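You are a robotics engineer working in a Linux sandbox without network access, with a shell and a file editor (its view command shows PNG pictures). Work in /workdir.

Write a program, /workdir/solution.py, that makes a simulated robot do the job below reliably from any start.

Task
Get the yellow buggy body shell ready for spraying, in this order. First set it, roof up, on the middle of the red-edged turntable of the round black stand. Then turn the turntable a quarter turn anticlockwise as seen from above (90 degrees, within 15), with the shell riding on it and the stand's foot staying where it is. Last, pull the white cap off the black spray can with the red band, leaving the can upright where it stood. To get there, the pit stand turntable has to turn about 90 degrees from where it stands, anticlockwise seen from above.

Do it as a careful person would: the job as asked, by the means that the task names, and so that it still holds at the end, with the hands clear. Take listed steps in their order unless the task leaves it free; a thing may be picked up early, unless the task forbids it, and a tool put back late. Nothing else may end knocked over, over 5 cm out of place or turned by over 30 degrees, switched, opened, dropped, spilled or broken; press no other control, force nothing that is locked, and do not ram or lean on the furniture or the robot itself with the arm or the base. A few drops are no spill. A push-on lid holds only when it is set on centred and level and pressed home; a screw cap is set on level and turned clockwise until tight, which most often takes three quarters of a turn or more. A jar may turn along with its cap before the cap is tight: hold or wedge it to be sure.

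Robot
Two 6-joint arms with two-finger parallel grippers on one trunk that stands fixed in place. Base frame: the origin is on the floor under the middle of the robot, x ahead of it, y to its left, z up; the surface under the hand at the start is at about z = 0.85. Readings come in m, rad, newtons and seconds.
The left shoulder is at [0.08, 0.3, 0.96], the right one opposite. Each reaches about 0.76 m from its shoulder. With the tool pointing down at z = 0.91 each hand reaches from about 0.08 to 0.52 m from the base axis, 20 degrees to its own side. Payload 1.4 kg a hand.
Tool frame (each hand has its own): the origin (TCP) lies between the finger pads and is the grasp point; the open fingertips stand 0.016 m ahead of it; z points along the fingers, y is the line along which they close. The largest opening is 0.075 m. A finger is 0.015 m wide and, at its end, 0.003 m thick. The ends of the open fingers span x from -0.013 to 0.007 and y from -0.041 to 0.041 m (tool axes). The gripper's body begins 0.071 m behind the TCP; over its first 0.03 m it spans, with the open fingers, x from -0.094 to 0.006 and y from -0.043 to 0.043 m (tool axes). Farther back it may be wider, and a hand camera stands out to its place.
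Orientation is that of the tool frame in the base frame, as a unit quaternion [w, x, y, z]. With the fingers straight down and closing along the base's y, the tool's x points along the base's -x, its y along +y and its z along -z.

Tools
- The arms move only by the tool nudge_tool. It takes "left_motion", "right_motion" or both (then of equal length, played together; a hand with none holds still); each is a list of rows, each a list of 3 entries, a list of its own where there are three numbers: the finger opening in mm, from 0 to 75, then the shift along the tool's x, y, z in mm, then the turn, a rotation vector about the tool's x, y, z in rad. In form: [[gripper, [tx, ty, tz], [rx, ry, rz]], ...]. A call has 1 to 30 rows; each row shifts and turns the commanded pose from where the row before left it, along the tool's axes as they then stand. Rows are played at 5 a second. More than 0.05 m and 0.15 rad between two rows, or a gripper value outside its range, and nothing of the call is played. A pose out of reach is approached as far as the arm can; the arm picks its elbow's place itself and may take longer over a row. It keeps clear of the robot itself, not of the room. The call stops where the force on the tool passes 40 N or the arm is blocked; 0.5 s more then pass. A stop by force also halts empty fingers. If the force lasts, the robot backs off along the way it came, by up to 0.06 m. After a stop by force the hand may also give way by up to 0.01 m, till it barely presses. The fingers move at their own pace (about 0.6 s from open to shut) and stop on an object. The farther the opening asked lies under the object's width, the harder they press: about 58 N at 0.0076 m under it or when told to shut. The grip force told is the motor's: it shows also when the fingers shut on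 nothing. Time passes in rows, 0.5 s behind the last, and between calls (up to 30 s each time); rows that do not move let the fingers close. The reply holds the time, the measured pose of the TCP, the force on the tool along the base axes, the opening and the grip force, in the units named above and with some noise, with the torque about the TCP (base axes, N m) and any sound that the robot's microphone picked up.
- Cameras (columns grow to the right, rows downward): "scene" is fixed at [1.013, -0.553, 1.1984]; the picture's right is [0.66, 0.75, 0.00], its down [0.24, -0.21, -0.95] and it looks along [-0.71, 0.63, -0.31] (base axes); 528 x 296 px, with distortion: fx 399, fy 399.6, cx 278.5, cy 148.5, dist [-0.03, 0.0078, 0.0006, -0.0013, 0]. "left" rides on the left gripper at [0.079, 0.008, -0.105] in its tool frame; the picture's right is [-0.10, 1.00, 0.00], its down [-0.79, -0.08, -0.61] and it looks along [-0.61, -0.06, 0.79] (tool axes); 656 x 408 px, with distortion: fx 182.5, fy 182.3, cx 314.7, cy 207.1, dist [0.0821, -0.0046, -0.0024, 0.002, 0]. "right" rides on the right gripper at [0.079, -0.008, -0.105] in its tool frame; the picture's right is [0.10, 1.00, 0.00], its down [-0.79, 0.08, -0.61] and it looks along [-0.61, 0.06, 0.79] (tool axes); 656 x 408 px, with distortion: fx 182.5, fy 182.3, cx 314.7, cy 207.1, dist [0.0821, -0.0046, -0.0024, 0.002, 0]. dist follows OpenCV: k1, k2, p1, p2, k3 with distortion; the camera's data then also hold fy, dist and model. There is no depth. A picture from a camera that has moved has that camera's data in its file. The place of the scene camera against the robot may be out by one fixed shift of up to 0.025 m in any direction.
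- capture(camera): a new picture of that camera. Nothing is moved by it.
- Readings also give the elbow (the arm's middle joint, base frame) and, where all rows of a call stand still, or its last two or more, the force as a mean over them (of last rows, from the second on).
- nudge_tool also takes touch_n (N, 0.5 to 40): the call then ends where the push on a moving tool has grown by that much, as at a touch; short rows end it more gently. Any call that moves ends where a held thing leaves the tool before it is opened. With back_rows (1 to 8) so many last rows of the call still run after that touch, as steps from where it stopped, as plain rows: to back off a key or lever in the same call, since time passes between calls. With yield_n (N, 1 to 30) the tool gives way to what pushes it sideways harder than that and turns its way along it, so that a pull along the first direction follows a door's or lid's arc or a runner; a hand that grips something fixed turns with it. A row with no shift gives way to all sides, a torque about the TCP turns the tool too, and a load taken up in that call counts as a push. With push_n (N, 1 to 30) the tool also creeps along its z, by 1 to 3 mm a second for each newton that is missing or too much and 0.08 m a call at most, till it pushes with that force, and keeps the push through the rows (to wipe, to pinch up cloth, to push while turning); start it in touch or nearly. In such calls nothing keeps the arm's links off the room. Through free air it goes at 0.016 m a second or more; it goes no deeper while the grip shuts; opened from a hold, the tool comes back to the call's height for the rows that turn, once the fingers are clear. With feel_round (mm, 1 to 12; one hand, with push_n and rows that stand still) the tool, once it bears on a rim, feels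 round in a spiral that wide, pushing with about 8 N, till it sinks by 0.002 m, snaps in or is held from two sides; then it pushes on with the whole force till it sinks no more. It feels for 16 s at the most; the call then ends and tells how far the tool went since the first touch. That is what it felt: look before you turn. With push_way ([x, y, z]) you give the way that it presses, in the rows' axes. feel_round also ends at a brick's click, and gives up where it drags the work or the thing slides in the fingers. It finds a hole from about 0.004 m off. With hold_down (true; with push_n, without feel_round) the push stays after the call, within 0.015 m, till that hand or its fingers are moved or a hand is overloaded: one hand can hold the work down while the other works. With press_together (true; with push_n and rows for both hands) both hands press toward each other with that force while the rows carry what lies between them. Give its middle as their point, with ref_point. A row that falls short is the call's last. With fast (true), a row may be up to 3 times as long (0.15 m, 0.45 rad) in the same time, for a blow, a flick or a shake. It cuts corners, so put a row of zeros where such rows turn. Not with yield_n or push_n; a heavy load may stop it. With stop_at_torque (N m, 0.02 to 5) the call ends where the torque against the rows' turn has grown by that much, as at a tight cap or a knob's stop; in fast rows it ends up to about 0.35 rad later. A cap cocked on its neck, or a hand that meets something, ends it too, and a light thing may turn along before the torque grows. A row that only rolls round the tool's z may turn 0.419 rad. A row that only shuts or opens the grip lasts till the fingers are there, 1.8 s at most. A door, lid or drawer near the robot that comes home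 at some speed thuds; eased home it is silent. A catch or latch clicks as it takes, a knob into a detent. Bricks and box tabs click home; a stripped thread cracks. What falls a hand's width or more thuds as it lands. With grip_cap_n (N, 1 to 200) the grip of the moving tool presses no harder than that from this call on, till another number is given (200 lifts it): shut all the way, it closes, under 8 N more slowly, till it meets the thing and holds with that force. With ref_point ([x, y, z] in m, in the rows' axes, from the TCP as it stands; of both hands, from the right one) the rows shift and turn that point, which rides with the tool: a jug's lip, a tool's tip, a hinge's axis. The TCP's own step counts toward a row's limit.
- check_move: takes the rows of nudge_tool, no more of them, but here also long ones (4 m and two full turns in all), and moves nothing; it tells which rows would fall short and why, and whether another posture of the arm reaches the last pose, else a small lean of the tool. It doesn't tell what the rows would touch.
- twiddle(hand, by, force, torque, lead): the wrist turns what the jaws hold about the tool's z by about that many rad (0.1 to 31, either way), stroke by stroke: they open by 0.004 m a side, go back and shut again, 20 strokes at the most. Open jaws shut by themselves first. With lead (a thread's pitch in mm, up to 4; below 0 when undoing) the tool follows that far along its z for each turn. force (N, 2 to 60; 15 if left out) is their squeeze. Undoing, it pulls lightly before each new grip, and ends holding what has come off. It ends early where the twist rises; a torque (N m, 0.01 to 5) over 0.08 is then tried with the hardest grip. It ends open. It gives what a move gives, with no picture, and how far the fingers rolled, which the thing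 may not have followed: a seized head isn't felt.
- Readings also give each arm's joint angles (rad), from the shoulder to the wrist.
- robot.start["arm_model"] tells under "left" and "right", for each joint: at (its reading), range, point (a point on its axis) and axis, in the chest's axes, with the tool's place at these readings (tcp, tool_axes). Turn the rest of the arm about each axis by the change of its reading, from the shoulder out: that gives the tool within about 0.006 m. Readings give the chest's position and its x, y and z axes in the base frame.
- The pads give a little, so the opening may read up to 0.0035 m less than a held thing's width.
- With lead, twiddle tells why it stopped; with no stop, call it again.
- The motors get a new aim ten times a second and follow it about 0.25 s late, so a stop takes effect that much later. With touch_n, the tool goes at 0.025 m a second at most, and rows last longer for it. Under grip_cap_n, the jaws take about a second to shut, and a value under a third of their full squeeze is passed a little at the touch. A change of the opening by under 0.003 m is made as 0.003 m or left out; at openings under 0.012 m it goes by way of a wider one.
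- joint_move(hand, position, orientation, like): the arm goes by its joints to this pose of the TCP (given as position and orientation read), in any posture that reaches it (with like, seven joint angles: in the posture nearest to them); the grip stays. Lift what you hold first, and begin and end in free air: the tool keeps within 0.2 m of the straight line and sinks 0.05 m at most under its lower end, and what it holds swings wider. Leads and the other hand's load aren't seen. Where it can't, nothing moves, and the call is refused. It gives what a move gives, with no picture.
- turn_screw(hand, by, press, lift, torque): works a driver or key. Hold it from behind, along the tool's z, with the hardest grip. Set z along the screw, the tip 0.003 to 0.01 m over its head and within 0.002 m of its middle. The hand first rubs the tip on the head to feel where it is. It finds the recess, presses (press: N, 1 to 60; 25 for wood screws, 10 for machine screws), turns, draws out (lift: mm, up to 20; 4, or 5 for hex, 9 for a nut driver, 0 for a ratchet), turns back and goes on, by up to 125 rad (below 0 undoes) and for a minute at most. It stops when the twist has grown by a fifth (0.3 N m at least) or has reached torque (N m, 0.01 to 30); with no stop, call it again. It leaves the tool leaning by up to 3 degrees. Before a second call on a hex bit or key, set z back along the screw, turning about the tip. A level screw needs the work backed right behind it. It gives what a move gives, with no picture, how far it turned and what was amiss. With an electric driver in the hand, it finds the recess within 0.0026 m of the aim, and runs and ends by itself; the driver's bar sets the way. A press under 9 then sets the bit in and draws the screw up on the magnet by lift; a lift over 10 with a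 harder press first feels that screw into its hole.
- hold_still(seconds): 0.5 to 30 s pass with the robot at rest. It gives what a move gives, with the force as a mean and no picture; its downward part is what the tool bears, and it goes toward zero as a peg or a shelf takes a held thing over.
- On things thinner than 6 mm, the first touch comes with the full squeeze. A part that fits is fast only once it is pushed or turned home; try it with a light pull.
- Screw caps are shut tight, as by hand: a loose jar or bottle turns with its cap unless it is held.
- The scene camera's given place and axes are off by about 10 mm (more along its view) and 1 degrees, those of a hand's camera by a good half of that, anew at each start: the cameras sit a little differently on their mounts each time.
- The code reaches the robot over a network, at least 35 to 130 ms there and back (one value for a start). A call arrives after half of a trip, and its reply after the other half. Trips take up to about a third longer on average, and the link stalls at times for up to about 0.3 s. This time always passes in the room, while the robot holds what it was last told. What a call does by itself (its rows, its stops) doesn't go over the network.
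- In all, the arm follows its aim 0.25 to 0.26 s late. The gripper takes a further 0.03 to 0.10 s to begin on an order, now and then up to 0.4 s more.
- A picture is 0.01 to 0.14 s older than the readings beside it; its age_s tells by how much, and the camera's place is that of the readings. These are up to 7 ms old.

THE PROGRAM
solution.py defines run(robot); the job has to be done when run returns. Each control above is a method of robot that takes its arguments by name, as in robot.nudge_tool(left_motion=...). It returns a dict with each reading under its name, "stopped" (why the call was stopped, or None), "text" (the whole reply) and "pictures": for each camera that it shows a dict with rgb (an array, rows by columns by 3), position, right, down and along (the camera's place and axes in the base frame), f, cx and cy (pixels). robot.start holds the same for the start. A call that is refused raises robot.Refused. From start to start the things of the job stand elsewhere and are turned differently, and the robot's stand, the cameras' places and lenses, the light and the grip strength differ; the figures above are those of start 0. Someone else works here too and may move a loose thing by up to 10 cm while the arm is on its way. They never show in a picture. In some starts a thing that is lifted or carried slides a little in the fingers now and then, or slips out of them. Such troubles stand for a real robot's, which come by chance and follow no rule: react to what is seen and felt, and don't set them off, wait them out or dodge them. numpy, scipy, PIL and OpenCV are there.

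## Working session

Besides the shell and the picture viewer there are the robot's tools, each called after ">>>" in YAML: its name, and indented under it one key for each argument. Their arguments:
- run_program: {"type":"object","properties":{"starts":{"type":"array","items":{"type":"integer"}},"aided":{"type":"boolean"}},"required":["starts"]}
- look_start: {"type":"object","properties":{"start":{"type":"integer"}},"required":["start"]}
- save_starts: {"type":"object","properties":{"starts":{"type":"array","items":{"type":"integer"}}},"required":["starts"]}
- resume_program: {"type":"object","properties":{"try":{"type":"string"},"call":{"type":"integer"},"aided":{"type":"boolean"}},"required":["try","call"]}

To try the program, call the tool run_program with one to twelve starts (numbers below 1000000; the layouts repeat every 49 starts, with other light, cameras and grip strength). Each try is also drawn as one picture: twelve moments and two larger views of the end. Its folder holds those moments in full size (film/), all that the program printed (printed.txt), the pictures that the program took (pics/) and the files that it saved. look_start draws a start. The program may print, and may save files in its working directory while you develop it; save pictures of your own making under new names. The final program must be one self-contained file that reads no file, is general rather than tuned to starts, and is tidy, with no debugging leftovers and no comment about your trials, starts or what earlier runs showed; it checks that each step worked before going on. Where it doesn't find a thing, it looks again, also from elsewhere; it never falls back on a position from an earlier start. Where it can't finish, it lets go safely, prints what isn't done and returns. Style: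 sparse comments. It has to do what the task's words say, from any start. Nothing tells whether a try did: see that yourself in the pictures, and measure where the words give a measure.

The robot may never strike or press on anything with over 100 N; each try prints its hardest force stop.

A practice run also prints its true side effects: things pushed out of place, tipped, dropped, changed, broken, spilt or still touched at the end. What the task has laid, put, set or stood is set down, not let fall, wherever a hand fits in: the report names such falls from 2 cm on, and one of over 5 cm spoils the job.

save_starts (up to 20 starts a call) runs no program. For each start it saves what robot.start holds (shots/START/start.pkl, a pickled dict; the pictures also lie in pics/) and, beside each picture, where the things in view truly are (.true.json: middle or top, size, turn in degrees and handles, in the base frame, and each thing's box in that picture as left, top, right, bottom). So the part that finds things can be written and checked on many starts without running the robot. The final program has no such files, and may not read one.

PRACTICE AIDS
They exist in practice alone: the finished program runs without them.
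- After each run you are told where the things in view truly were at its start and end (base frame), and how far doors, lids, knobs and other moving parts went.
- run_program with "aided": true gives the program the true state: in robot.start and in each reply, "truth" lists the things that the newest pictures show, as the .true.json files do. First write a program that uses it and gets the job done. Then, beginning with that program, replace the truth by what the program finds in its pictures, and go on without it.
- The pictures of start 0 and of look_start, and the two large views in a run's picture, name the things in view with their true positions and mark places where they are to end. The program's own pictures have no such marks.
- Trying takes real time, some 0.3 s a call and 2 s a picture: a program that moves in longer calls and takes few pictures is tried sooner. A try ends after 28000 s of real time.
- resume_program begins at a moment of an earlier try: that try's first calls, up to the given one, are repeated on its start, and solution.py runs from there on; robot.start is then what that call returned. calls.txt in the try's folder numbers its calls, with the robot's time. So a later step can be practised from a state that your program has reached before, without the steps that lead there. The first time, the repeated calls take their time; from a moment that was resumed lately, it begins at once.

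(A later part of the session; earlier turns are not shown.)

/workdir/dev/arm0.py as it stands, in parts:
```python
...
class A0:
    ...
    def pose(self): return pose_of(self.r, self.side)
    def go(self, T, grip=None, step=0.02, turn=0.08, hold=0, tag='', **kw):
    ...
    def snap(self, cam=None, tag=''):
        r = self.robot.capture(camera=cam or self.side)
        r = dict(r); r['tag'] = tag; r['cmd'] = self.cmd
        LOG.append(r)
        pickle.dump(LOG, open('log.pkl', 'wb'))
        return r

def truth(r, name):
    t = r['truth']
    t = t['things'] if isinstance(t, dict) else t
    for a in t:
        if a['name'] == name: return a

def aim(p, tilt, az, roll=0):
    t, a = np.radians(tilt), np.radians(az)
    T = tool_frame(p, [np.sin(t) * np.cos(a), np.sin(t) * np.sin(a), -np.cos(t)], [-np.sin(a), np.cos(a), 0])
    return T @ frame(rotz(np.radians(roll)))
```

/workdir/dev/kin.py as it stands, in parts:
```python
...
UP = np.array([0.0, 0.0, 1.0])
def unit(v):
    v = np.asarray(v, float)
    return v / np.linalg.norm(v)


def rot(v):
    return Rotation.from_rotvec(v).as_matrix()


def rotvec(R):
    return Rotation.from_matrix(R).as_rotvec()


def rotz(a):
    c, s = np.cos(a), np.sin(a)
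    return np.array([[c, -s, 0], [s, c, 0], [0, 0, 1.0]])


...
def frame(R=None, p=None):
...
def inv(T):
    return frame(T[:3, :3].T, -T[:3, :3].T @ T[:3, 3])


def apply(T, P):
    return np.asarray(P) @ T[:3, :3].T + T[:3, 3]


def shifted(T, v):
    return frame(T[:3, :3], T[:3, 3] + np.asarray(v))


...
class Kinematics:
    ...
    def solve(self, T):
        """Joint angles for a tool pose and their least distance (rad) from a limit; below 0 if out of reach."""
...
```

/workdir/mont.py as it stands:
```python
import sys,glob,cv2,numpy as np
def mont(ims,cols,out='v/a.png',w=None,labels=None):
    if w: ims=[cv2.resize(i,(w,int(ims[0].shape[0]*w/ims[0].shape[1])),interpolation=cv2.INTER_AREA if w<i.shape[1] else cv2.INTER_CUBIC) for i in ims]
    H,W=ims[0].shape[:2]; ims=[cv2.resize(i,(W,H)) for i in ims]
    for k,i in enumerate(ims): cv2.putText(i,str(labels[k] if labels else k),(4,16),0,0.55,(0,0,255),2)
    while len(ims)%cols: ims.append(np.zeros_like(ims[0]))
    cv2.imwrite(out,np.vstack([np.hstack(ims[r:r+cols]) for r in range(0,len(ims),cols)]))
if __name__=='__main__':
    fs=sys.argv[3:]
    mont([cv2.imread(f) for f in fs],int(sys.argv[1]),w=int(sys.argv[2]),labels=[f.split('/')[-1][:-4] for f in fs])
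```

View /workdir/v/a.png

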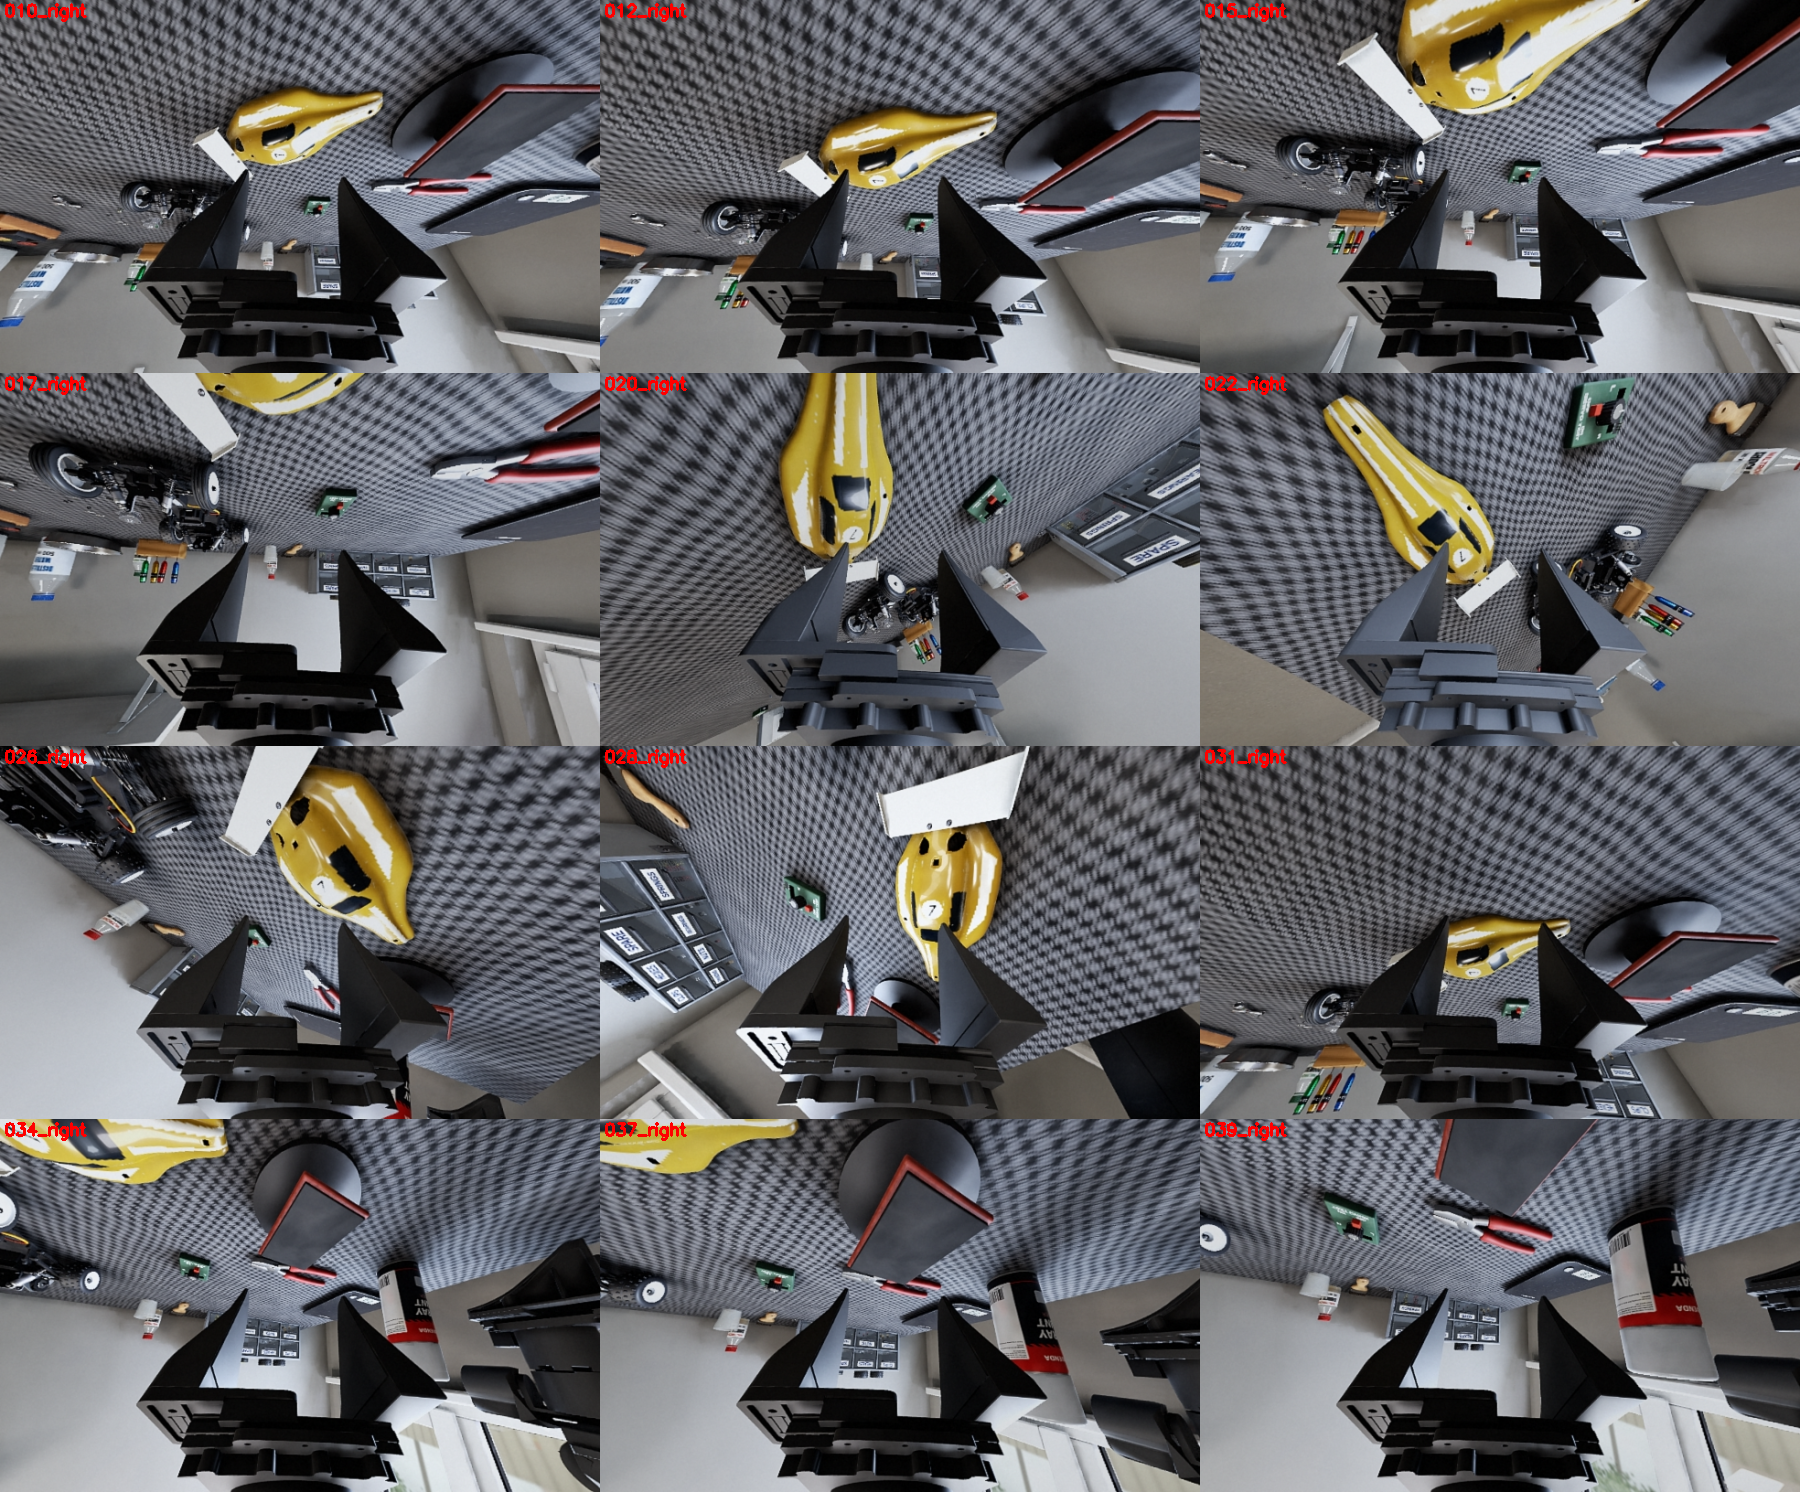

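```bash
cd /workdir; cat > dev/cam.py <<'E'
class View:
    """One picture with its lens; pose maps camera axes (right, down, along) into the base frame."""

    def __init__(self, pic):
        self.rgb = np.ascontiguousarray(pic["rgb"])
        self.f = np.array([pic["f"], pic.get("fy", pic["f"])])
        self.c = np.array([pic["cx"], pic["cy"]])
        self.dist = np.array(pic.get("dist", np.zeros(5)), float)
        R = Rotation.from_matrix(np.column_stack([pic["right"], pic["down"], pic["along"]])).as_matrix()
        self.pose = frame(R, pic["position"])
        self.size = np.array(self.rgb.shape[1::-1])
        corners = np.array([[0, 0], [0, 1], [1, 0], [1, 1]]) * self.size
        self.limit = 1.1 * (self.normal(corners) ** 2).sum(-1).max()

    def _distort(self, x, y):
        k1, k2, p1, p2, k3 = self.dist
        r2 = x * x + y * y
        g = 1 + r2 * (k1 + r2 * (k2 + r2 * k3))
        return x * g + 2 * p1 * x * y + p2 * (r2 + 2 * x * x), y * g + p1 * (r2 + 2 * y * y) + 2 * p2 * x * y

    def normal(self, px):
        goal = (np.asarray(px, float) - self.c) / self.f
        n = goal.copy()
        for _ in range(25):
            n += 0.7 * (goal - np.stack(self._distort(n[..., 0], n[..., 1]), -1))
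        return n

    def project(self, P, pose=None):
        """Pixels of points; those behind or far beside the camera land outside the picture."""
        C = apply(inv(self.pose if pose is None else pose), P)
        z = np.maximum(C[..., 2], 1e-4)
        x, y = C[..., 0] / z, C[..., 1] / z
        shrink = np.sqrt(np.minimum(1, self.limit / (x * x + y * y + 1e-12)))
        return np.stack(self._distort(x * shrink, y * shrink), -1) * self.f + self.c

    def rays(self, px, pose=None):
        n = self.normal(px)
        return np.concatenate([n, np.ones_like(n[..., :1])], -1) @ (self.pose if pose is None else pose)[:3, :3].T

    def on_plane(self, px, z, pose=None):
        o = (self.pose if pose is None else pose)[:3, 3]
        d = self.rays(px, pose)
        return o + d * ((z - o[2]) / np.minimum(d[..., 2:], -1e-3))

    def inside(self, px, margin=2):
        return ((px >= margin) & (px <= self.size - 1 - margin)).all(-1)


def sample(image, px, border=0):
    px = np.asarray(px, np.float32)
    flat = px.reshape(-1, 2)
    pad = -len(flat) % 256
    grid = np.concatenate([flat, np.zeros((pad, 2), np.float32)]).reshape(-1, 256, 2)
    out = cv2.remap(image, grid, None, cv2.INTER_LINEAR, borderMode=cv2.BORDER_CONSTANT, borderValue=border)
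    return out.reshape((-1,) + image.shape[2:])[:len(flat)].reshape(px.shape[:-1] + image.shape[2:])
E
cat > dev/base.py <<'E'
import sys,pickle,json,glob,os,time
import numpy as np, cv2
sys.path.insert(0,'/workdir')
from mont import mont
for _f in ['kin','cam']: exec(open(f'/workdir/dev/{_f}.py').read())
np.set_printoptions(precision=4,suppress=True,linewidth=200)
def start(i): return pickle.load(open(f'/workdir/shots/{i}/start.pkl','rb'))
def things(i):
    T={}
    for c in ['scene','left','right']:
        for t in json.load(open(f'/workdir/shots/{i}/pics/000_{c}.true.json'))['things']: T.setdefault(t['name'],t)
    return T
def loadpic(f):
    d=json.load(open(f[:-4]+'.json')); d['rgb']=cv2.imread(f)[...,::-1].copy(); return d
def top(v,c,half=0.15,res=0.0005,z=0.85,pose=None):
    g=np.arange(-half,half,res); Y,X=np.meshgrid(c[1]-g,c[0]-g)
    return sample(v.rgb,v.project(np.dstack([X,Y,0*X+z]),pose))[...,::-1].copy()
E
cat > dev/t1.py <<'E'
exec(open('dev/base.py').read())
ims=[]
for n in ['004','010','022','031']:
    v=View(loadpic(f'runs/005_start0/pics/{n}_right.png'))
    ims.append(top(v,v.pose[:2,3]+[0.06,0],0.17))
mont(ims,2)
v=View(loadpic(f'runs/005_start0/pics/004_right.png'))
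t=top(v,v.pose[:2,3]+[0.09,-0.02],0.05,0.0005)
g=t.mean(2); g-=g.mean(); g*=np.outer(np.hanning(len(g)),np.hanning(len(g)))
F=np.abs(np.fft.fftshift(np.fft.fft2(g,(1024,1024))))
from scipy.ndimage import maximum_filter
pk=np.argwhere((F==maximum_filter(F,9))&(F>0.08*F.max()))
for p in sorted(pk,key=lambda p:-F[tuple(p)]):
    k=-(p-512)/1024/0.0005
    if k[0]>=0: print(k,round(1000/np.hypot(*k),2),round(F[tuple(p)]/F.max(),2))
E
python3 dev/t1.py
```

```text
[ 80.0781 -21.4844] 12.06 1.0
[27.3438 78.125 ] 12.08 0.94
[ 9.7656 11.7188] 65.55 0.58
[ 1.9531 29.2969] 34.06 0.54
[154.2969 259.7656] 3.31 0.33
[207.0312 158.2031] 3.84 0.32
[234.375  236.3281] 3.0 0.26
[314.4531 214.8438] 2.63 0.17
[107.4219  58.5938] 8.17 0.15
[ 52.7344 -99.6094] 8.87 0.14
[261.7188 316.4062] 2.44 0.11
[  5.8594 -78.125 ] 12.76 0.11
[   0.     -111.3281] 8.98 0.11
[  0.     111.3281] 8.98 0.11
[ 44.9219 -13.6719] 21.3 0.1
[150.3906 228.5156] 3.66 0.08
```

View /workdir/v/a.png

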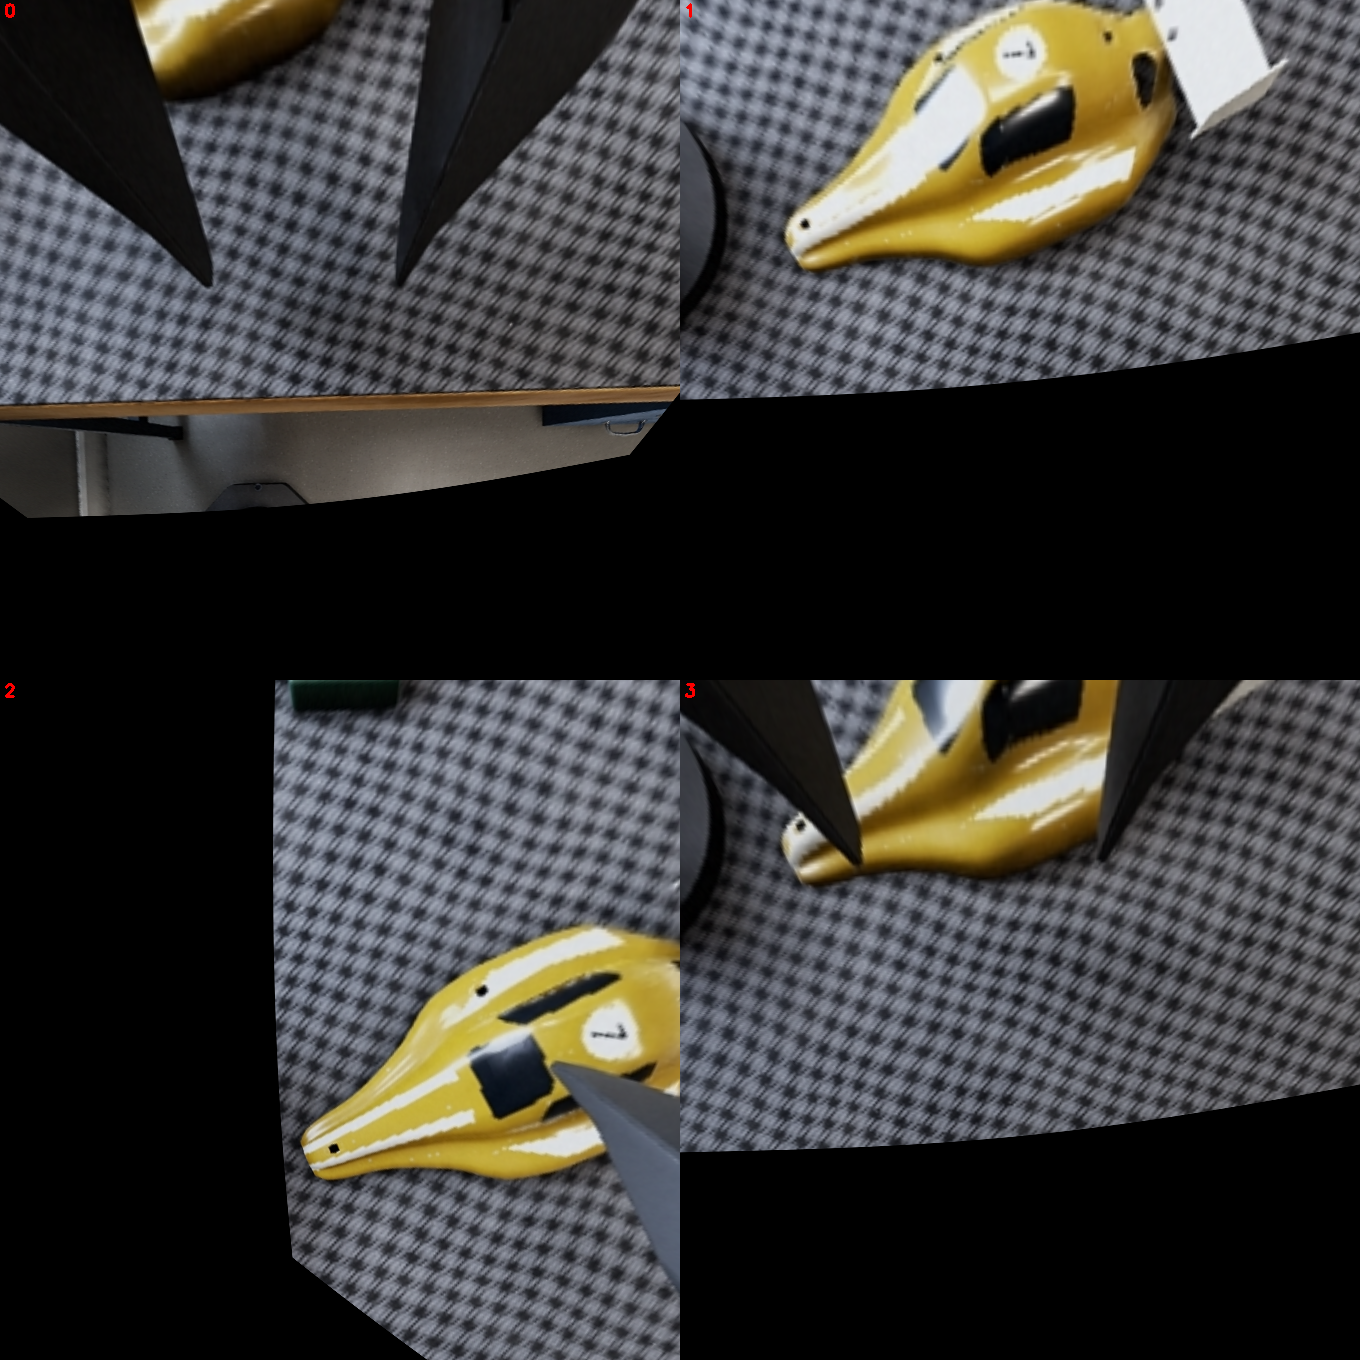

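```bash
cd /workdir; cat > dev/t2.py <<'E'
exec(open('dev/base.py').read())
from scipy.optimize import least_squares
K0=np.array([[80.,-22.],[25,79.]])
def local_freq(v,pose,K,res=0.0015,half=0.24,sig=0.011,c=None):
    if c is None: c=pose[:2,3]+pose[:2,2]*0.1
    g=np.arange(-half,half,res); X,Y=np.meshgrid(c[0]+g,c[1]+g,indexing='ij')
    P=np.dstack([X,Y,0*X+0.85]); px=v.project(P,pose)
    gray=np.log(v.rgb.astype(np.float32).mean(2)+8)
    I=sample(gray,px); ok=v.inside(px).astype(np.float32)
    bl=lambda a,s:cv2.GaussianBlur(a,(0,0),s/res)
    H=(I-bl(I*ok,0.005)/(bl(ok,0.005)+1e-6))*ok
    E=np.sqrt(bl(H*H,sig))+0.02
    out=[]
    for k in K:
        ph=2*np.pi*(k[0]*X+k[1]*Y)
        Z=bl((H*np.cos(ph)).astype(np.float32),sig)-1j*bl((H*np.sin(ph)).astype(np.float32),sig)
        out.append(Z/E)
    return P,px,out
if __name__=='__main__':
    ims=[]
    for n in ['004','010','022','031']:
        v=View(loadpic(f'runs/005_start0/pics/{n}_right.png'))
        P,px,Z=local_freq(v,v.pose,K0,c=[0.55,-0.25])
        for z in Z:
            ims.append(cv2.cvtColor(np.dstack([(np.angle(z)%(2*np.pi))/2/np.pi*180,0*z.real+255,np.clip(np.abs(z)*500,0,255)]).astype(np.uint8),cv2.COLOR_HSV2BGR)[::-1,::-1].copy())
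    mont(ims,4)
E
python3 dev/t2.py
```

```text
(no output)
```

View /workdir/v/a.png

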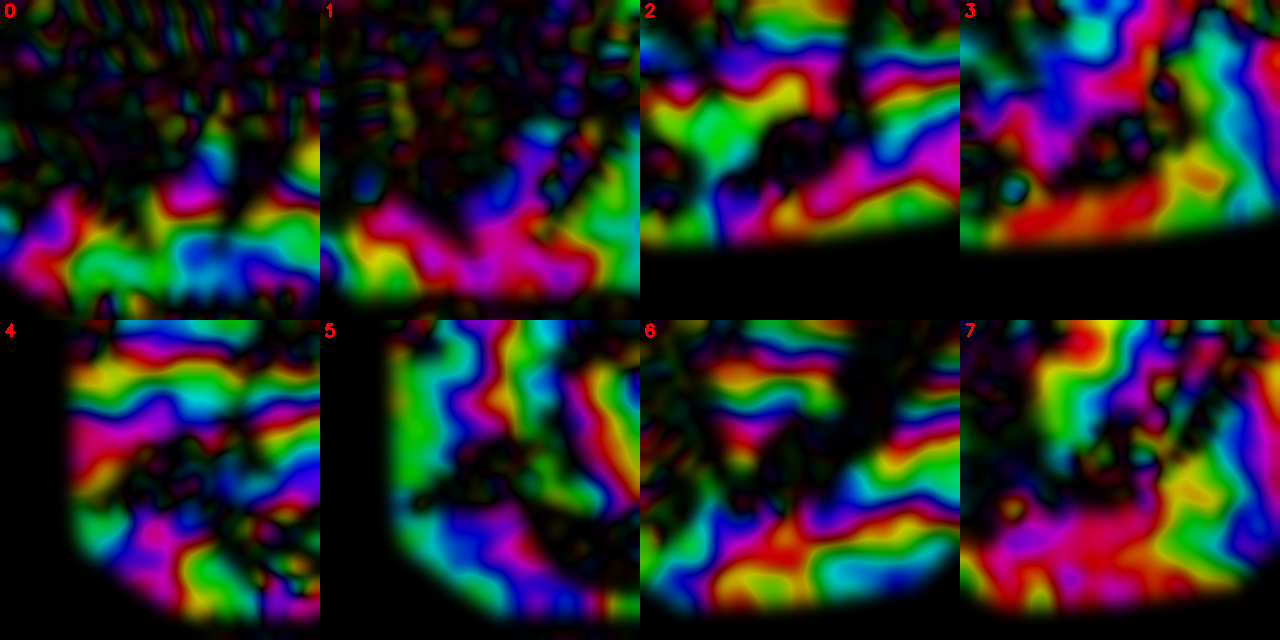

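```bash
cd /workdir; cat > dev/weave.py <<'E'
TABLE = 0.85
WEAVE = np.array([[82.0, -22.0], [22.0, 82.0]])


def weave_terms(view, gray, pose, waves, reach, blur, lag):
    """Phase drift of the mat's check between pairs of places, as seen from this pose."""
    res = 0.002
    height = pose[2, 3] - TABLE
    half = min(reach * height, 0.36)
    g = np.arange(-half, half, res)
    X, Y = np.meshgrid(pose[0, 3] + g, pose[1, 3] + g, indexing="ij")
    P = np.dstack([X, Y, np.full_like(X, TABLE)])
    px = view.project(P, pose)
    seen = (view.inside(px) & (np.hypot(X - pose[0, 3], Y - pose[1, 3]) < half)).astype(np.float32)
    smooth = lambda a, s: cv2.GaussianBlur(a.astype(np.float32), (0, 0), s / res)
    flat = sample(gray, px)
    detail = (flat - smooth(flat * seen, 0.005) / (smooth(seen, 0.005) + 1e-6)) * seen
    energy = np.sqrt(smooth(detail ** 2, blur)) + 0.02
    Z = []
    for k in waves:
        phase = 2 * np.pi * (k[0] * X + k[1] * Y)
        Z.append((smooth(detail * np.cos(phase), blur) - 1j * smooth(detail * np.sin(phase), blur)) / energy)
    trust = np.clip((np.minimum(abs(Z[0]), abs(Z[1])) - 0.15) / 0.15, 0, 1) * seen
    every = (slice(None, None, 3),) * 2
    d, trust = (P - pose[:3, 3])[every], trust[every]
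    slide = np.stack([np.cross(e, d) for e in np.eye(3)] + [np.broadcast_to(UP, d.shape)], -2)
    slide = slide[..., :2] - slide[..., 2:] * (d[..., :2] / d[..., 2:])[..., None, :]
    n = max(1, round(lag / res / 3))
    rows = []
    for i, (k, z) in enumerate(zip(waves, Z)):
        z, J = z[every], slide @ k
        for a, b in ((np.s_[n:, :], np.s_[:-n, :]), (np.s_[:, n:], np.s_[:, :-n])):
            w = trust[a] * trust[b]
            m = w > 0
            rows.append(np.column_stack([(J[a] - J[b])[m], np.angle(z[a] * z[b].conj())[m] / (2 * np.pi), w[m],
                                         (d[a] - d[b])[m][:, :2], np.full(m.sum(), i)]))
    return np.concatenate(rows), trust.sum() * (3 * res) ** 2


def level(view, pose, waves=WEAVE):
    """The camera's true tilt, heading and height, from the check of the mat; and the area that told it."""
    gray = np.log(view.rgb.astype(np.float32).mean(2) + 8)
    pose, done = pose.copy(), np.zeros(4)
    prior = np.diag(1 / np.array([0.06, 0.06, 0.06, 0.012]) ** 2)
    for reach, blur, lag in [(1.6, 0.006, 0.006)] * 2 + [(2.2, 0.007, 0.012)] * 2 + [(2.8, 0.009, 0.03)] * 2 + [(2.8, 0.009, 0.06)] * 2:
        rows, area = weave_terms(view, gray, pose, waves, reach, blur, lag)
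        J, drift, w = rows[:, :4], rows[:, 4], rows[:, 5]
        spread = 0.012 * np.sqrt(lag / 0.001)
        step = np.zeros(4)
        for _ in range(4):
            k = w / (1 + ((drift - J @ step) / (2 * spread)) ** 2) / spread ** 2 / 30
            step = np.linalg.solve((J.T * k) @ J + prior, (J.T * k) @ drift - prior @ done)
        done += step
        pose = frame(rot(step[:3]) @ pose[:3, :3], pose[:3, 3] + UP * step[3])
    return pose, area, rows
E
cat > dev/t3.py <<'E'
exec(open('dev/base.py').read()); exec(open('dev/weave.py').read())
for f in sorted(glob.glob('runs/005_start0/pics/*right.png')):
    v=View(loadpic(f)); t=time.time()
    pose,area,rows=level(v,v.pose)
    w=rotvec(pose[:3,:3]@v.pose[:3,:3].T)
    ks=[]
    for i in range(2):
        r=rows[rows[:,8]==i]; ks.append(WEAVE[i]+np.linalg.lstsq(r[:,6:8]*r[:,5:6],r[:,4]*r[:,5],rcond=None)[0])
    print(f[-13:-10],v.pose[:3,3],'base',np.degrees(w).round(1),'cam',np.degrees(v.pose[:3,:3].T@w).round(1),'dz %.1f'%(1000*(pose[2,3]-v.pose[2,3])),'area %.3f'%area,'rms %.3f'%np.sqrt(np.average(rows[:,4]**2,weights=rows[:,5])),np.round(ks,1).ravel(),'%.2f'%(time.time()-t))
E
python3 dev/t3.py
```

```text
000 [ 0.3181 -0.3065  0.9891] base [1.1 1.4 2.4] cam [ 1.3  2.5 -1.1] dz -4.3 area 0.071 rms 0.156 [ 81.4 -21.9  22.3  82. ] 0.20
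004 [ 0.3181 -0.3064  0.9891] base [1.1 1.4 2.4] cam [ 1.3  2.5 -1.1] dz -4.3 area 0.071 rms 0.156 [ 81.4 -21.9  22.3  82. ] 0.18
010 [ 0.3998 -0.25    1.0465] base [1.2 1.8 3.1] cam [ 1.6  3.4 -0.5] dz -5.2 area 0.092 rms 0.139 [ 82.4 -22.   21.8  81.8] 0.22
012 [ 0.4023 -0.2494  1.0063] base [1.2 1.8 3.2] cam [ 1.6  3.5 -0.6] dz -5.5 area 0.083 rms 0.137 [ 82.4 -22.   21.7  81.9] 0.20
015 [ 0.4502 -0.2472  1.0263] base [1.2 2.3 3.5] cam [ 2.   3.8 -0. ] dz -4.2 area 0.079 rms 0.137 [ 82.1 -21.8  22.3  81.9] 0.21
017 [ 0.4718 -0.248   1.0163] base [1.2 2.1 3.7] cam [1.8 4.  0.8] dz -7.6 area 0.075 rms 0.138 [ 81.8 -21.9  22.3  82.4] 0.20
020 [ 0.4704 -0.1749  1.0141] base [0.9 1.7 3.1] cam [ 2.8  1.4 -1.8] dz -10.4 area 0.096 rms 0.142 [ 81.6 -21.9  22.   82.3] 0.20
022 [ 0.5156 -0.1601  1.0411] base [1.3 2.4 3.2] cam [ 2.5 -0.7 -3.3] dz -8.3 area 0.102 rms 0.135 [ 82.3 -22.1  21.8  81.8] 0.19
026 [ 0.4815 -0.3137  1.0215] base [1.3 2.4 3.2] cam [-1.4  4.   0.3] dz -9.2 area 0.081 rms 0.140 [ 81.6 -22.2  22.   82.4] 0.19
028 [ 0.5295 -0.318   1.0479] base [1.4 2.4 3. ] cam [-3.2  2.4 -0.6] dz -12.7 area 0.086 rms 0.144 [ 82.1 -22.   22.   81.8] 0.21
031 [ 0.3683 -0.2478  1.0086] base [0.9 1.7 3.1] cam [ 1.5  3.  -1.4] dz -6.2 area 0.094 rms 0.148 [ 81.7 -22.1  21.6  82.2] 0.18
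034 [ 0.3798 -0.1313  1.0454] base [0.4 2.3 3.1] cam [1.7 3.5 0.4] dz -6.9 area 0.081 rms 0.144 [ 82.  -22.   22.2  82. ] 0.20
037 [ 0.4086 -0.1129  1.006 ] base [0.3 2.5 3.4] cam [1.8 3.8 0.4] dz -6.4 area 0.080 rms 0.143 [ 82.  -22.   22.2  82. ] 0.18
039 [ 0.4476 -0.0916  1.0351] base [0.3 2.6 3.8] cam [1.9 4.1 0.7] dz -7.7 area 0.079 rms 0.142 [ 82.1 -21.8  22.6  82.2] 0.20
041 [ 0.3348 -0.1496  0.9908] base [0.2 2.6 3.2] cam [2.  3.6 0. ] dz -6.0 area 0.069 rms 0.140 [ 81.8 -22.3  21.7  82.2] 0.16
```

```bash
cd /workdir; cat > dev/t4.py <<'E'
exec(open('dev/base.py').read()); exec(open('dev/weave.py').read())
A={'left':[],'right':[]}
for i in range(60):
    s=start(i); line=f'{i:2d} '
    for c in ['right','left']:
        v=View(s['pictures'][c])
        pose,area,rows=level(v,v.pose)
        w=np.degrees(rotvec(pose[:3,:3]@v.pose[:3,:3].T))
        rms=np.sqrt(np.average(rows[:,4]**2,weights=rows[:,5]+1e-9)) if len(rows) else 9
        ks=[]
        for j in range(2):
            r=rows[rows[:,8]==j]; ks.append(WEAVE[j]+np.linalg.lstsq(r[:,6:8]*r[:,5:6],r[:,4]*r[:,5],rcond=None)[0])
        line+=f' {c} {w.round(1)} dz {1000*(pose[2,3]-v.pose[2,3]):.1f} a {area:.3f} rms {rms:.2f} f {v.f[0]:.0f} {v.size}'
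        if area>0.02: A[c].append([*w,1000*(pose[2,3]-v.pose[2,3]),*np.ravel(ks)])
    if i<24: print(line)
for c in A: print(c,len(A[c]),np.mean(A[c],0),np.median(A[c],0),np.std(A[c],0))
E
python3 dev/t4.py
```

```text
 0  right [1.1 1.4 2.4] dz -4.3 a 0.071 rms 0.16 f 182 [656 408] left [-2.6  1.1  5.6] dz -4.0 a 0.057 rms 0.15 f 182 [656 408]
 1  right [-2.   0.9  4.6] dz -10.9 a 0.036 rms 0.15 f 182 [656 408] left [ 0.6 -5.5  1.9] dz -4.3 a 0.020 rms 0.16 f 182 [656 408]
 2  right [0.  0.8 3.2] dz 2.1 a 0.081 rms 0.15 f 182 [656 408] left [-0.1 -0.5  5.6] dz -7.8 a 0.029 rms 0.16 f 182 [656 408]
 3  right [2.6 0.3 2.5] dz 5.8 a 0.037 rms 0.15 f 182 [656 408] left [2.9 2.2 6. ] dz 3.4 a 0.023 rms 0.15 f 182 [656 408]
 4  right [-1.9 -0.8  8. ] dz 11.0 a 0.059 rms 0.16 f 182 [656 408] left [ 0.3 -2.5 -1.7] dz 1.4 a 0.038 rms 0.15 f 182 [656 408]
 5  right [ 0.1 -0.9  2.8] dz 0.4 a 0.054 rms 0.15 f 182 [656 408] left [-0.9  0.2  4.2] dz 10.4 a 0.026 rms 0.14 f 182 [656 408]
 6  right [1.1 2.4 6.3] dz 0.1 a 0.017 rms 0.13 f 182 [656 408] left [ 1.6 -2.5  6. ] dz 2.5 a 0.014 rms 0.13 f 182 [656 408]
 7  right [1.5 0.  2.6] dz 3.1 a 0.030 rms 0.14 f 182 [656 408] left [-1.5  2.6  4.2] dz 1.0 a 0.034 rms 0.15 f 182 [656 408]
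 8  right [ 3.5 -0.8 -1.5] dz -5.8 a 0.039 rms 0.15 f 182 [656 408] left [-0.2 -2.2  2.3] dz -11.9 a 0.024 rms 0.16 f 182 [656 408]
 9  right [ 0.2  4.3 10.7] dz -0.8 a 0.073 rms 0.16 f 182 [656 408] left [-0.6  2.4  8.2] dz 21.0 a 0.017 rms 0.17 f 182 [656 408]
10  right [-1.3 -2.5  0.9] dz -6.7 a 0.047 rms 0.15 f 182 [656 408] left [1.4 0.  2.1] dz -0.4 a 0.033 rms 0.16 f 182 [656 408]
11  right [-0.6 -2.1  6.2] dz -4.7 a 0.063 rms 0.16 f 182 [656 408] left [0.3 0.7 3.8] dz -0.3 a 0.032 rms 0.16 f 182 [656 408]
12  right [-1.  -0.4  1.9] dz -8.6 a 0.053 rms 0.15 f 182 [656 408] left [ 0.9 -2.   6. ] dz -4.7 a 0.040 rms 0.17 f 182 [656 408]
13  right [-1.2  1.5  2.8] dz 2.5 a 0.035 rms 0.15 f 182 [656 408] left [-0.9 -5.9  8.3] dz -10.4 a 0.029 rms 0.15 f 182 [656 408]
14  right [-0.2  2.   7.3] dz 0.7 a 0.036 rms 0.13 f 182 [656 408] left [ 0.3 -1.4  6. ] dz -8.2 a 0.020 rms 0.15 f 182 [656 408]
15  right [0.6 2.9 2.3] dz -0.3 a 0.074 rms 0.15 f 182 [656 408] left [1.  1.6 5.6] dz 3.1 a 0.025 rms 0.16 f 182 [656 408]
16  right [-2.4 -1.3  4.7] dz 3.1 a 0.038 rms 0.15 f 182 [656 408] left [-0.2  1.1  3.4] dz 9.2 a 0.026 rms 0.16 f 182 [656 408]
17  right [-1.7  1.6  2.1] dz 2.1 a 0.049 rms 0.15 f 182 [656 408] left [-1.5 -4.5  5.3] dz -9.0 a 0.037 rms 0.15 f 182 [656 408]
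18  right [ 0.4  0.4 -2.4] dz 7.1 a 0.037 rms 0.13 f 182 [656 408] left [1.3 2.3 1. ] dz 8.0 a 0.005 rms 0.08 f 182 [656 408]
19  right [ 1.3 -1.8  4.8] dz 0.8 a 0.056 rms 0.16 f 182 [656 408] left [-0.3 -2.7  5. ] dz -2.9 a 0.043 rms 0.15 f 182 [656 408]
20  right [0.8 2.4 4.3] dz -3.9 a 0.031 rms 0.14 f 182 [656 408] left [1.6 1.8 2.5] dz -3.2 a 0.011 rms 0.14 f 182 [656 408]
21  right [-1.1 -0.8  2.1] dz 3.7 a 0.053 rms 0.15 f 182 [656 408] left [ 0.9 -4.2  3.8] dz -1.8 a 0.030 rms 0.15 f 182 [656 408]
22  right [ 3.  -0.4 -3.2] dz 1.5 a 0.016 rms 0.13 f 182 [656 408] left [ 0.3 -1.9  3.8] dz -11.5 a 0.033 rms 0.15 f 182 [656 408]
23  right [ 1.6 -0.6  2.5] dz 5.6 a 0.056 rms 0.15 f 182 [656 408] left [ 0.4 -1.5  5.5] dz -1.7 a 0.020 rms 0.14 f 182 [656 408]
left 44 [  0.0175  -0.9931   3.9731  -2.424   81.9569 -22.3078  21.8794  81.825 ] [ -0.0878  -1.1112   4.1347  -2.1207  81.8623 -22.3331  21.8477  81.8661] [1.1868 2.4502 2.1207 6.9874 0.3612 0.3726 0.3589 0.3262]
right 49 [  0.257    0.5343   3.5585   0.2777  81.7546 -21.9795  22.0183  82.0854] [  0.2637   0.3474   2.847    0.8121  81.685  -21.9826  22.118   82.119 ] [1.4887 1.8595 2.624  6.8133 0.2967 0.3359 0.5292 0.3459]
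```

```bash
cd /workdir; cat > dev/t5.py <<'E'
exec(open('dev/base.py').read())
def pose_of(r, side):
    w, x, y, z = r[side + "_orientation"]
    return frame(Rotation.from_quat([x, y, z, w]).as_matrix(), r[side + "_position"])
ims=[];lab=[]
for i,c in [(0,'right'),(1,'right'),(4,'right'),(9,'right'),(2,'left'),(3,'left')]:
    s=start(i); v=View(s['pictures'][c]); T=pose_of(s,c)
    print(i,c,(inv(T)@v.pose)[:3].ravel(), v.c, v.dist)
    im=(255*(v.rgb[...,::-1]/255.)**0.55).astype(np.uint8)
    im=cv2.resize(im[160:408,130:550],None,fx=2,fy=2,interpolation=cv2.INTER_CUBIC)
    for p in [[0,0,0],[0,.0375,.016],[0,-.0375,.016],[0,.0375,0],[0,-.0375,0],[.007,.0375,.016],[.007,-.0375,.016],[.007,.0375,-.05],[.007,-.0375,-.05]]:
        u=(v.project(apply(T,p))-[130,160]+.5)*2-.5
        cv2.circle(im,tuple(int(round(a)) for a in u),2,(0,0,255),-1)
    ims.append(im);lab.append(f'{i}{c}')
mont(ims,2,labels=lab)
E
python3 dev/t5.py
```

```text
0 right [ 0.0993 -0.7872 -0.6086  0.0791  0.995   0.0766  0.0634 -0.0079 -0.0033 -0.6119  0.791  -0.105 ] [314.7 207.1] [ 0.0821 -0.0046 -0.0024  0.002   0.    ]
1 right [ 0.0964 -0.7879 -0.6082  0.079   0.9953  0.0767  0.0584 -0.0073  0.0006 -0.611   0.7917 -0.1053] [314.7 207.1] [ 0.0821 -0.0046 -0.0024  0.002   0.    ]
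4 right [ 0.1004 -0.7866 -0.6093  0.0796  0.9949  0.081   0.0594 -0.0082  0.0027 -0.6122  0.7907 -0.1051] [314.7 207.1] [ 0.0821 -0.0046 -0.0024  0.002   0.    ]
9 right [ 0.0973 -0.7875 -0.6086  0.0788  0.9953  0.0772  0.0592 -0.0076  0.0004 -0.6114  0.7913 -0.1052] [314.7 207.1] [ 0.0821 -0.0046 -0.0024  0.002   0.    ]
2 left [-0.0983 -0.7872 -0.6088  0.0789  0.9952 -0.0771 -0.0609  0.0087  0.001  -0.6119  0.7909 -0.1041] [314.7 207.1] [ 0.0821 -0.0046 -0.0024  0.002   0.    ]
3 left [-0.0983 -0.786  -0.6104  0.0794  0.9952 -0.0772 -0.0608  0.0076  0.0007 -0.6134  0.7898 -0.1044] [314.7 207.1] [ 0.0821 -0.0046 -0.0024  0.002   0.    ]
```

View /workdir/v/a.png

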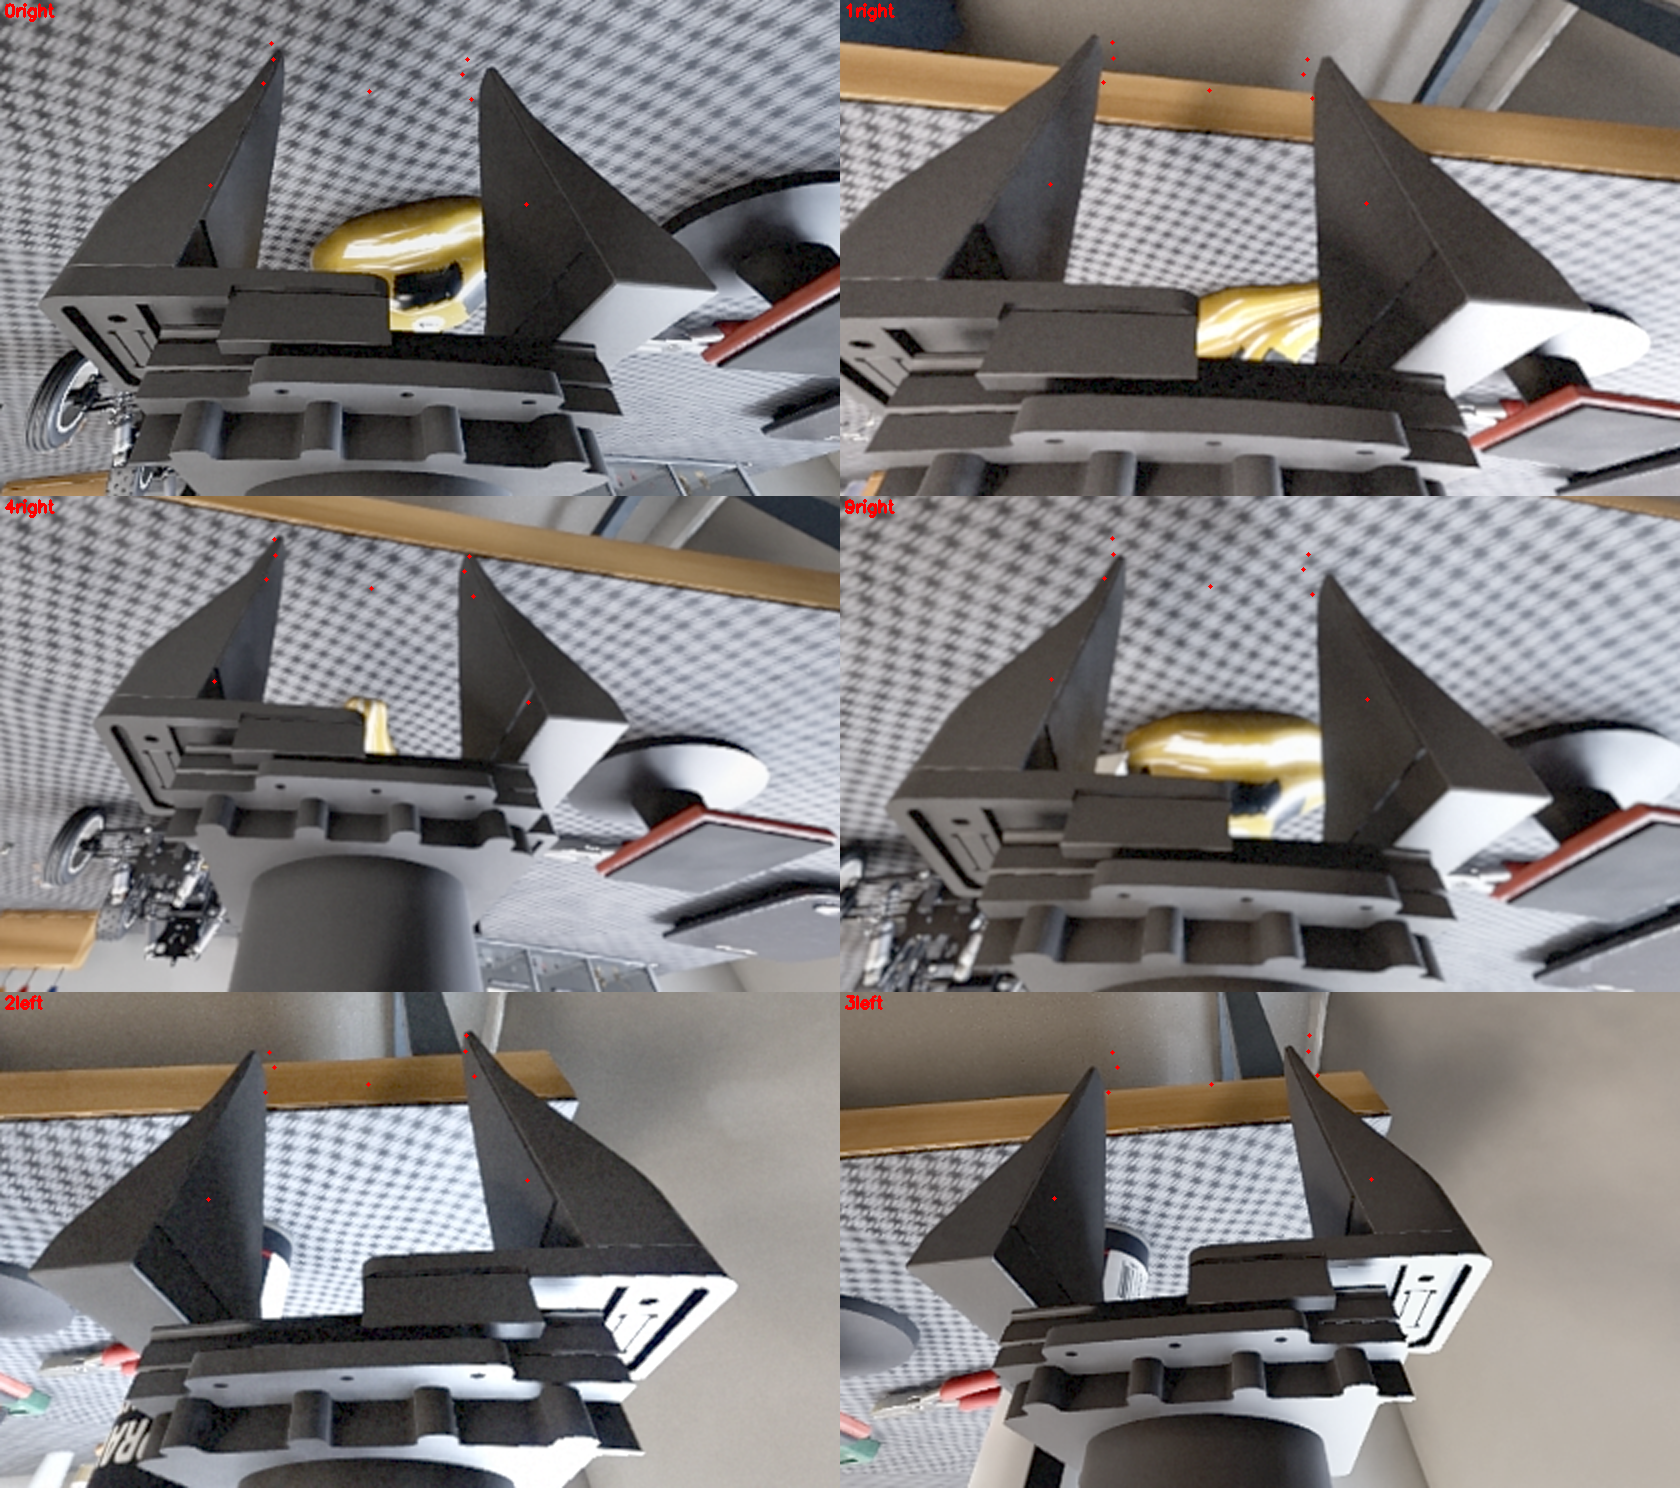

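```bash
cd /workdir; cat > dev/e2.py <<'E'
def look(A, cam_at, target, upv):
    best = None
    v = robot_mount[A.side]
    z = unit(np.asarray(target) - cam_at)
    for a in np.radians(np.arange(0, 360, 10)):
      for pit in np.radians([0, 15, 30]):
        x = unit(np.cross(z, UP)) if abs(z[2]) < 0.999 else np.array([0, 1., 0])
        C = frame(np.column_stack([x, np.cross(z, x), z]) @ rotz(a) @ rot([-pit, 0, 0]), cam_at)
        T = C @ inv(v)
        room = A.K.solve(T)[1]
        low = apply(T, [[0, .04, .016], [0, -.04, .016], [-.094, .05, -.071], [-.094, -.05, -.071], [0, .06, -.07], [0, -.06, -.07]])[:, 2].min()
        if low < 0.935 or room < 0.1: continue
        sc = min(room, 0.3) - 0.1 * np.linalg.norm(rotvec(A.cmd[:3, :3].T @ T[:3, :3])) + 0.3 * pit
        if best is None or sc > best[0]: best = sc, T
    return None if best is None else best[1]

robot_mount = {}
def run(robot):
    R = A0(robot, 'right'); L = A0(robot, 'left')
    for A in (R, L):
        p = robot.start['pictures'][A.side]
        robot_mount[A.side] = inv(A.cmd) @ frame(Rotation.from_matrix(np.column_stack([p['right'], p['down'], p['along']])).as_matrix(), p['position'])
    R.go(shifted(R.cmd, [0, 0, 0.07]))
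    L.go(shifted(L.cmd, [0, 0, 0.07]))
    R.go(aim([0.40, -0.45, 0.93], -10, -20, 0), hold=1)
    for g in (75, 50, 25, 0):
        R.go(R.cmd, grip=g, hold=3); R.snap(tag=f'f{g}')
    R.go(aim([0.45, -0.3, 1.0], 30, 0, 0), grip=75)
    c = np.array(truth(robot.start, 'buggy body shell')['centre'])
    for el, d in [(88, 0.17), (55, 0.17), (30, 0.19)]:
        for az in ([180] if el > 80 else [90, 120, 150, 180, 210, 240, 270, 300]):
            e, a = np.radians(el), np.radians(az)
            T = look(R, c + d * np.array([np.cos(e) * np.cos(a), np.cos(e) * np.sin(a), np.sin(e)]), c, UP)
            if T is None: continue
            R.go(shifted(T, [0, 0, 0.03])); R.go(T, hold=1); R.snap(tag='shell')
            R.go(shifted(T, [0, 0, 0.02]))
    R.go(aim([0.45, -0.3, 1.02], 35, 0, 0))
    s = np.array(truth(robot.start, 'pit stand top')['top'])
    for el, az, d in [(75, 220, 0.13), (35, 220, 0.16), (30, 260, 0.16)]:
        e, a = np.radians(el), np.radians(az)
        T = look(R, s + d * np.array([np.cos(e) * np.cos(a), np.cos(e) * np.sin(a), np.sin(e)]), s, UP)
        if T is None: continue
        R.go(T, hold=1); R.snap(tag='stand')
    R.go(aim([0.42, -0.2, 1.05], 60, 30, 0)); R.snap(tag='far')
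    L.go(aim([0.33, 0.3, 1.0], 40, 0, 0), hold=1); L.snap(tag='far')
    k = np.array(truth(robot.start, 'lid')['centre'])
    az = np.degrees(np.arctan2(k[1] - .3, k[0] - .06)); u = np.array([np.cos(np.radians(az)), np.sin(np.radians(az)), 0])
    for tilt, d, h in [(50, 0.1, 0.02), (70, 0.09, 0.0), (70, 0.07, -0.06), (45, 0.06, -0.06)]:
        L.go(aim(k - u * d + [0, 0, h], tilt, az), hold=1); L.snap(tag='can')
    R.snap('scene')
E
cat dev/kin.py dev/arm0.py dev/e2.py > solution.py
```

```text
(no output)
```

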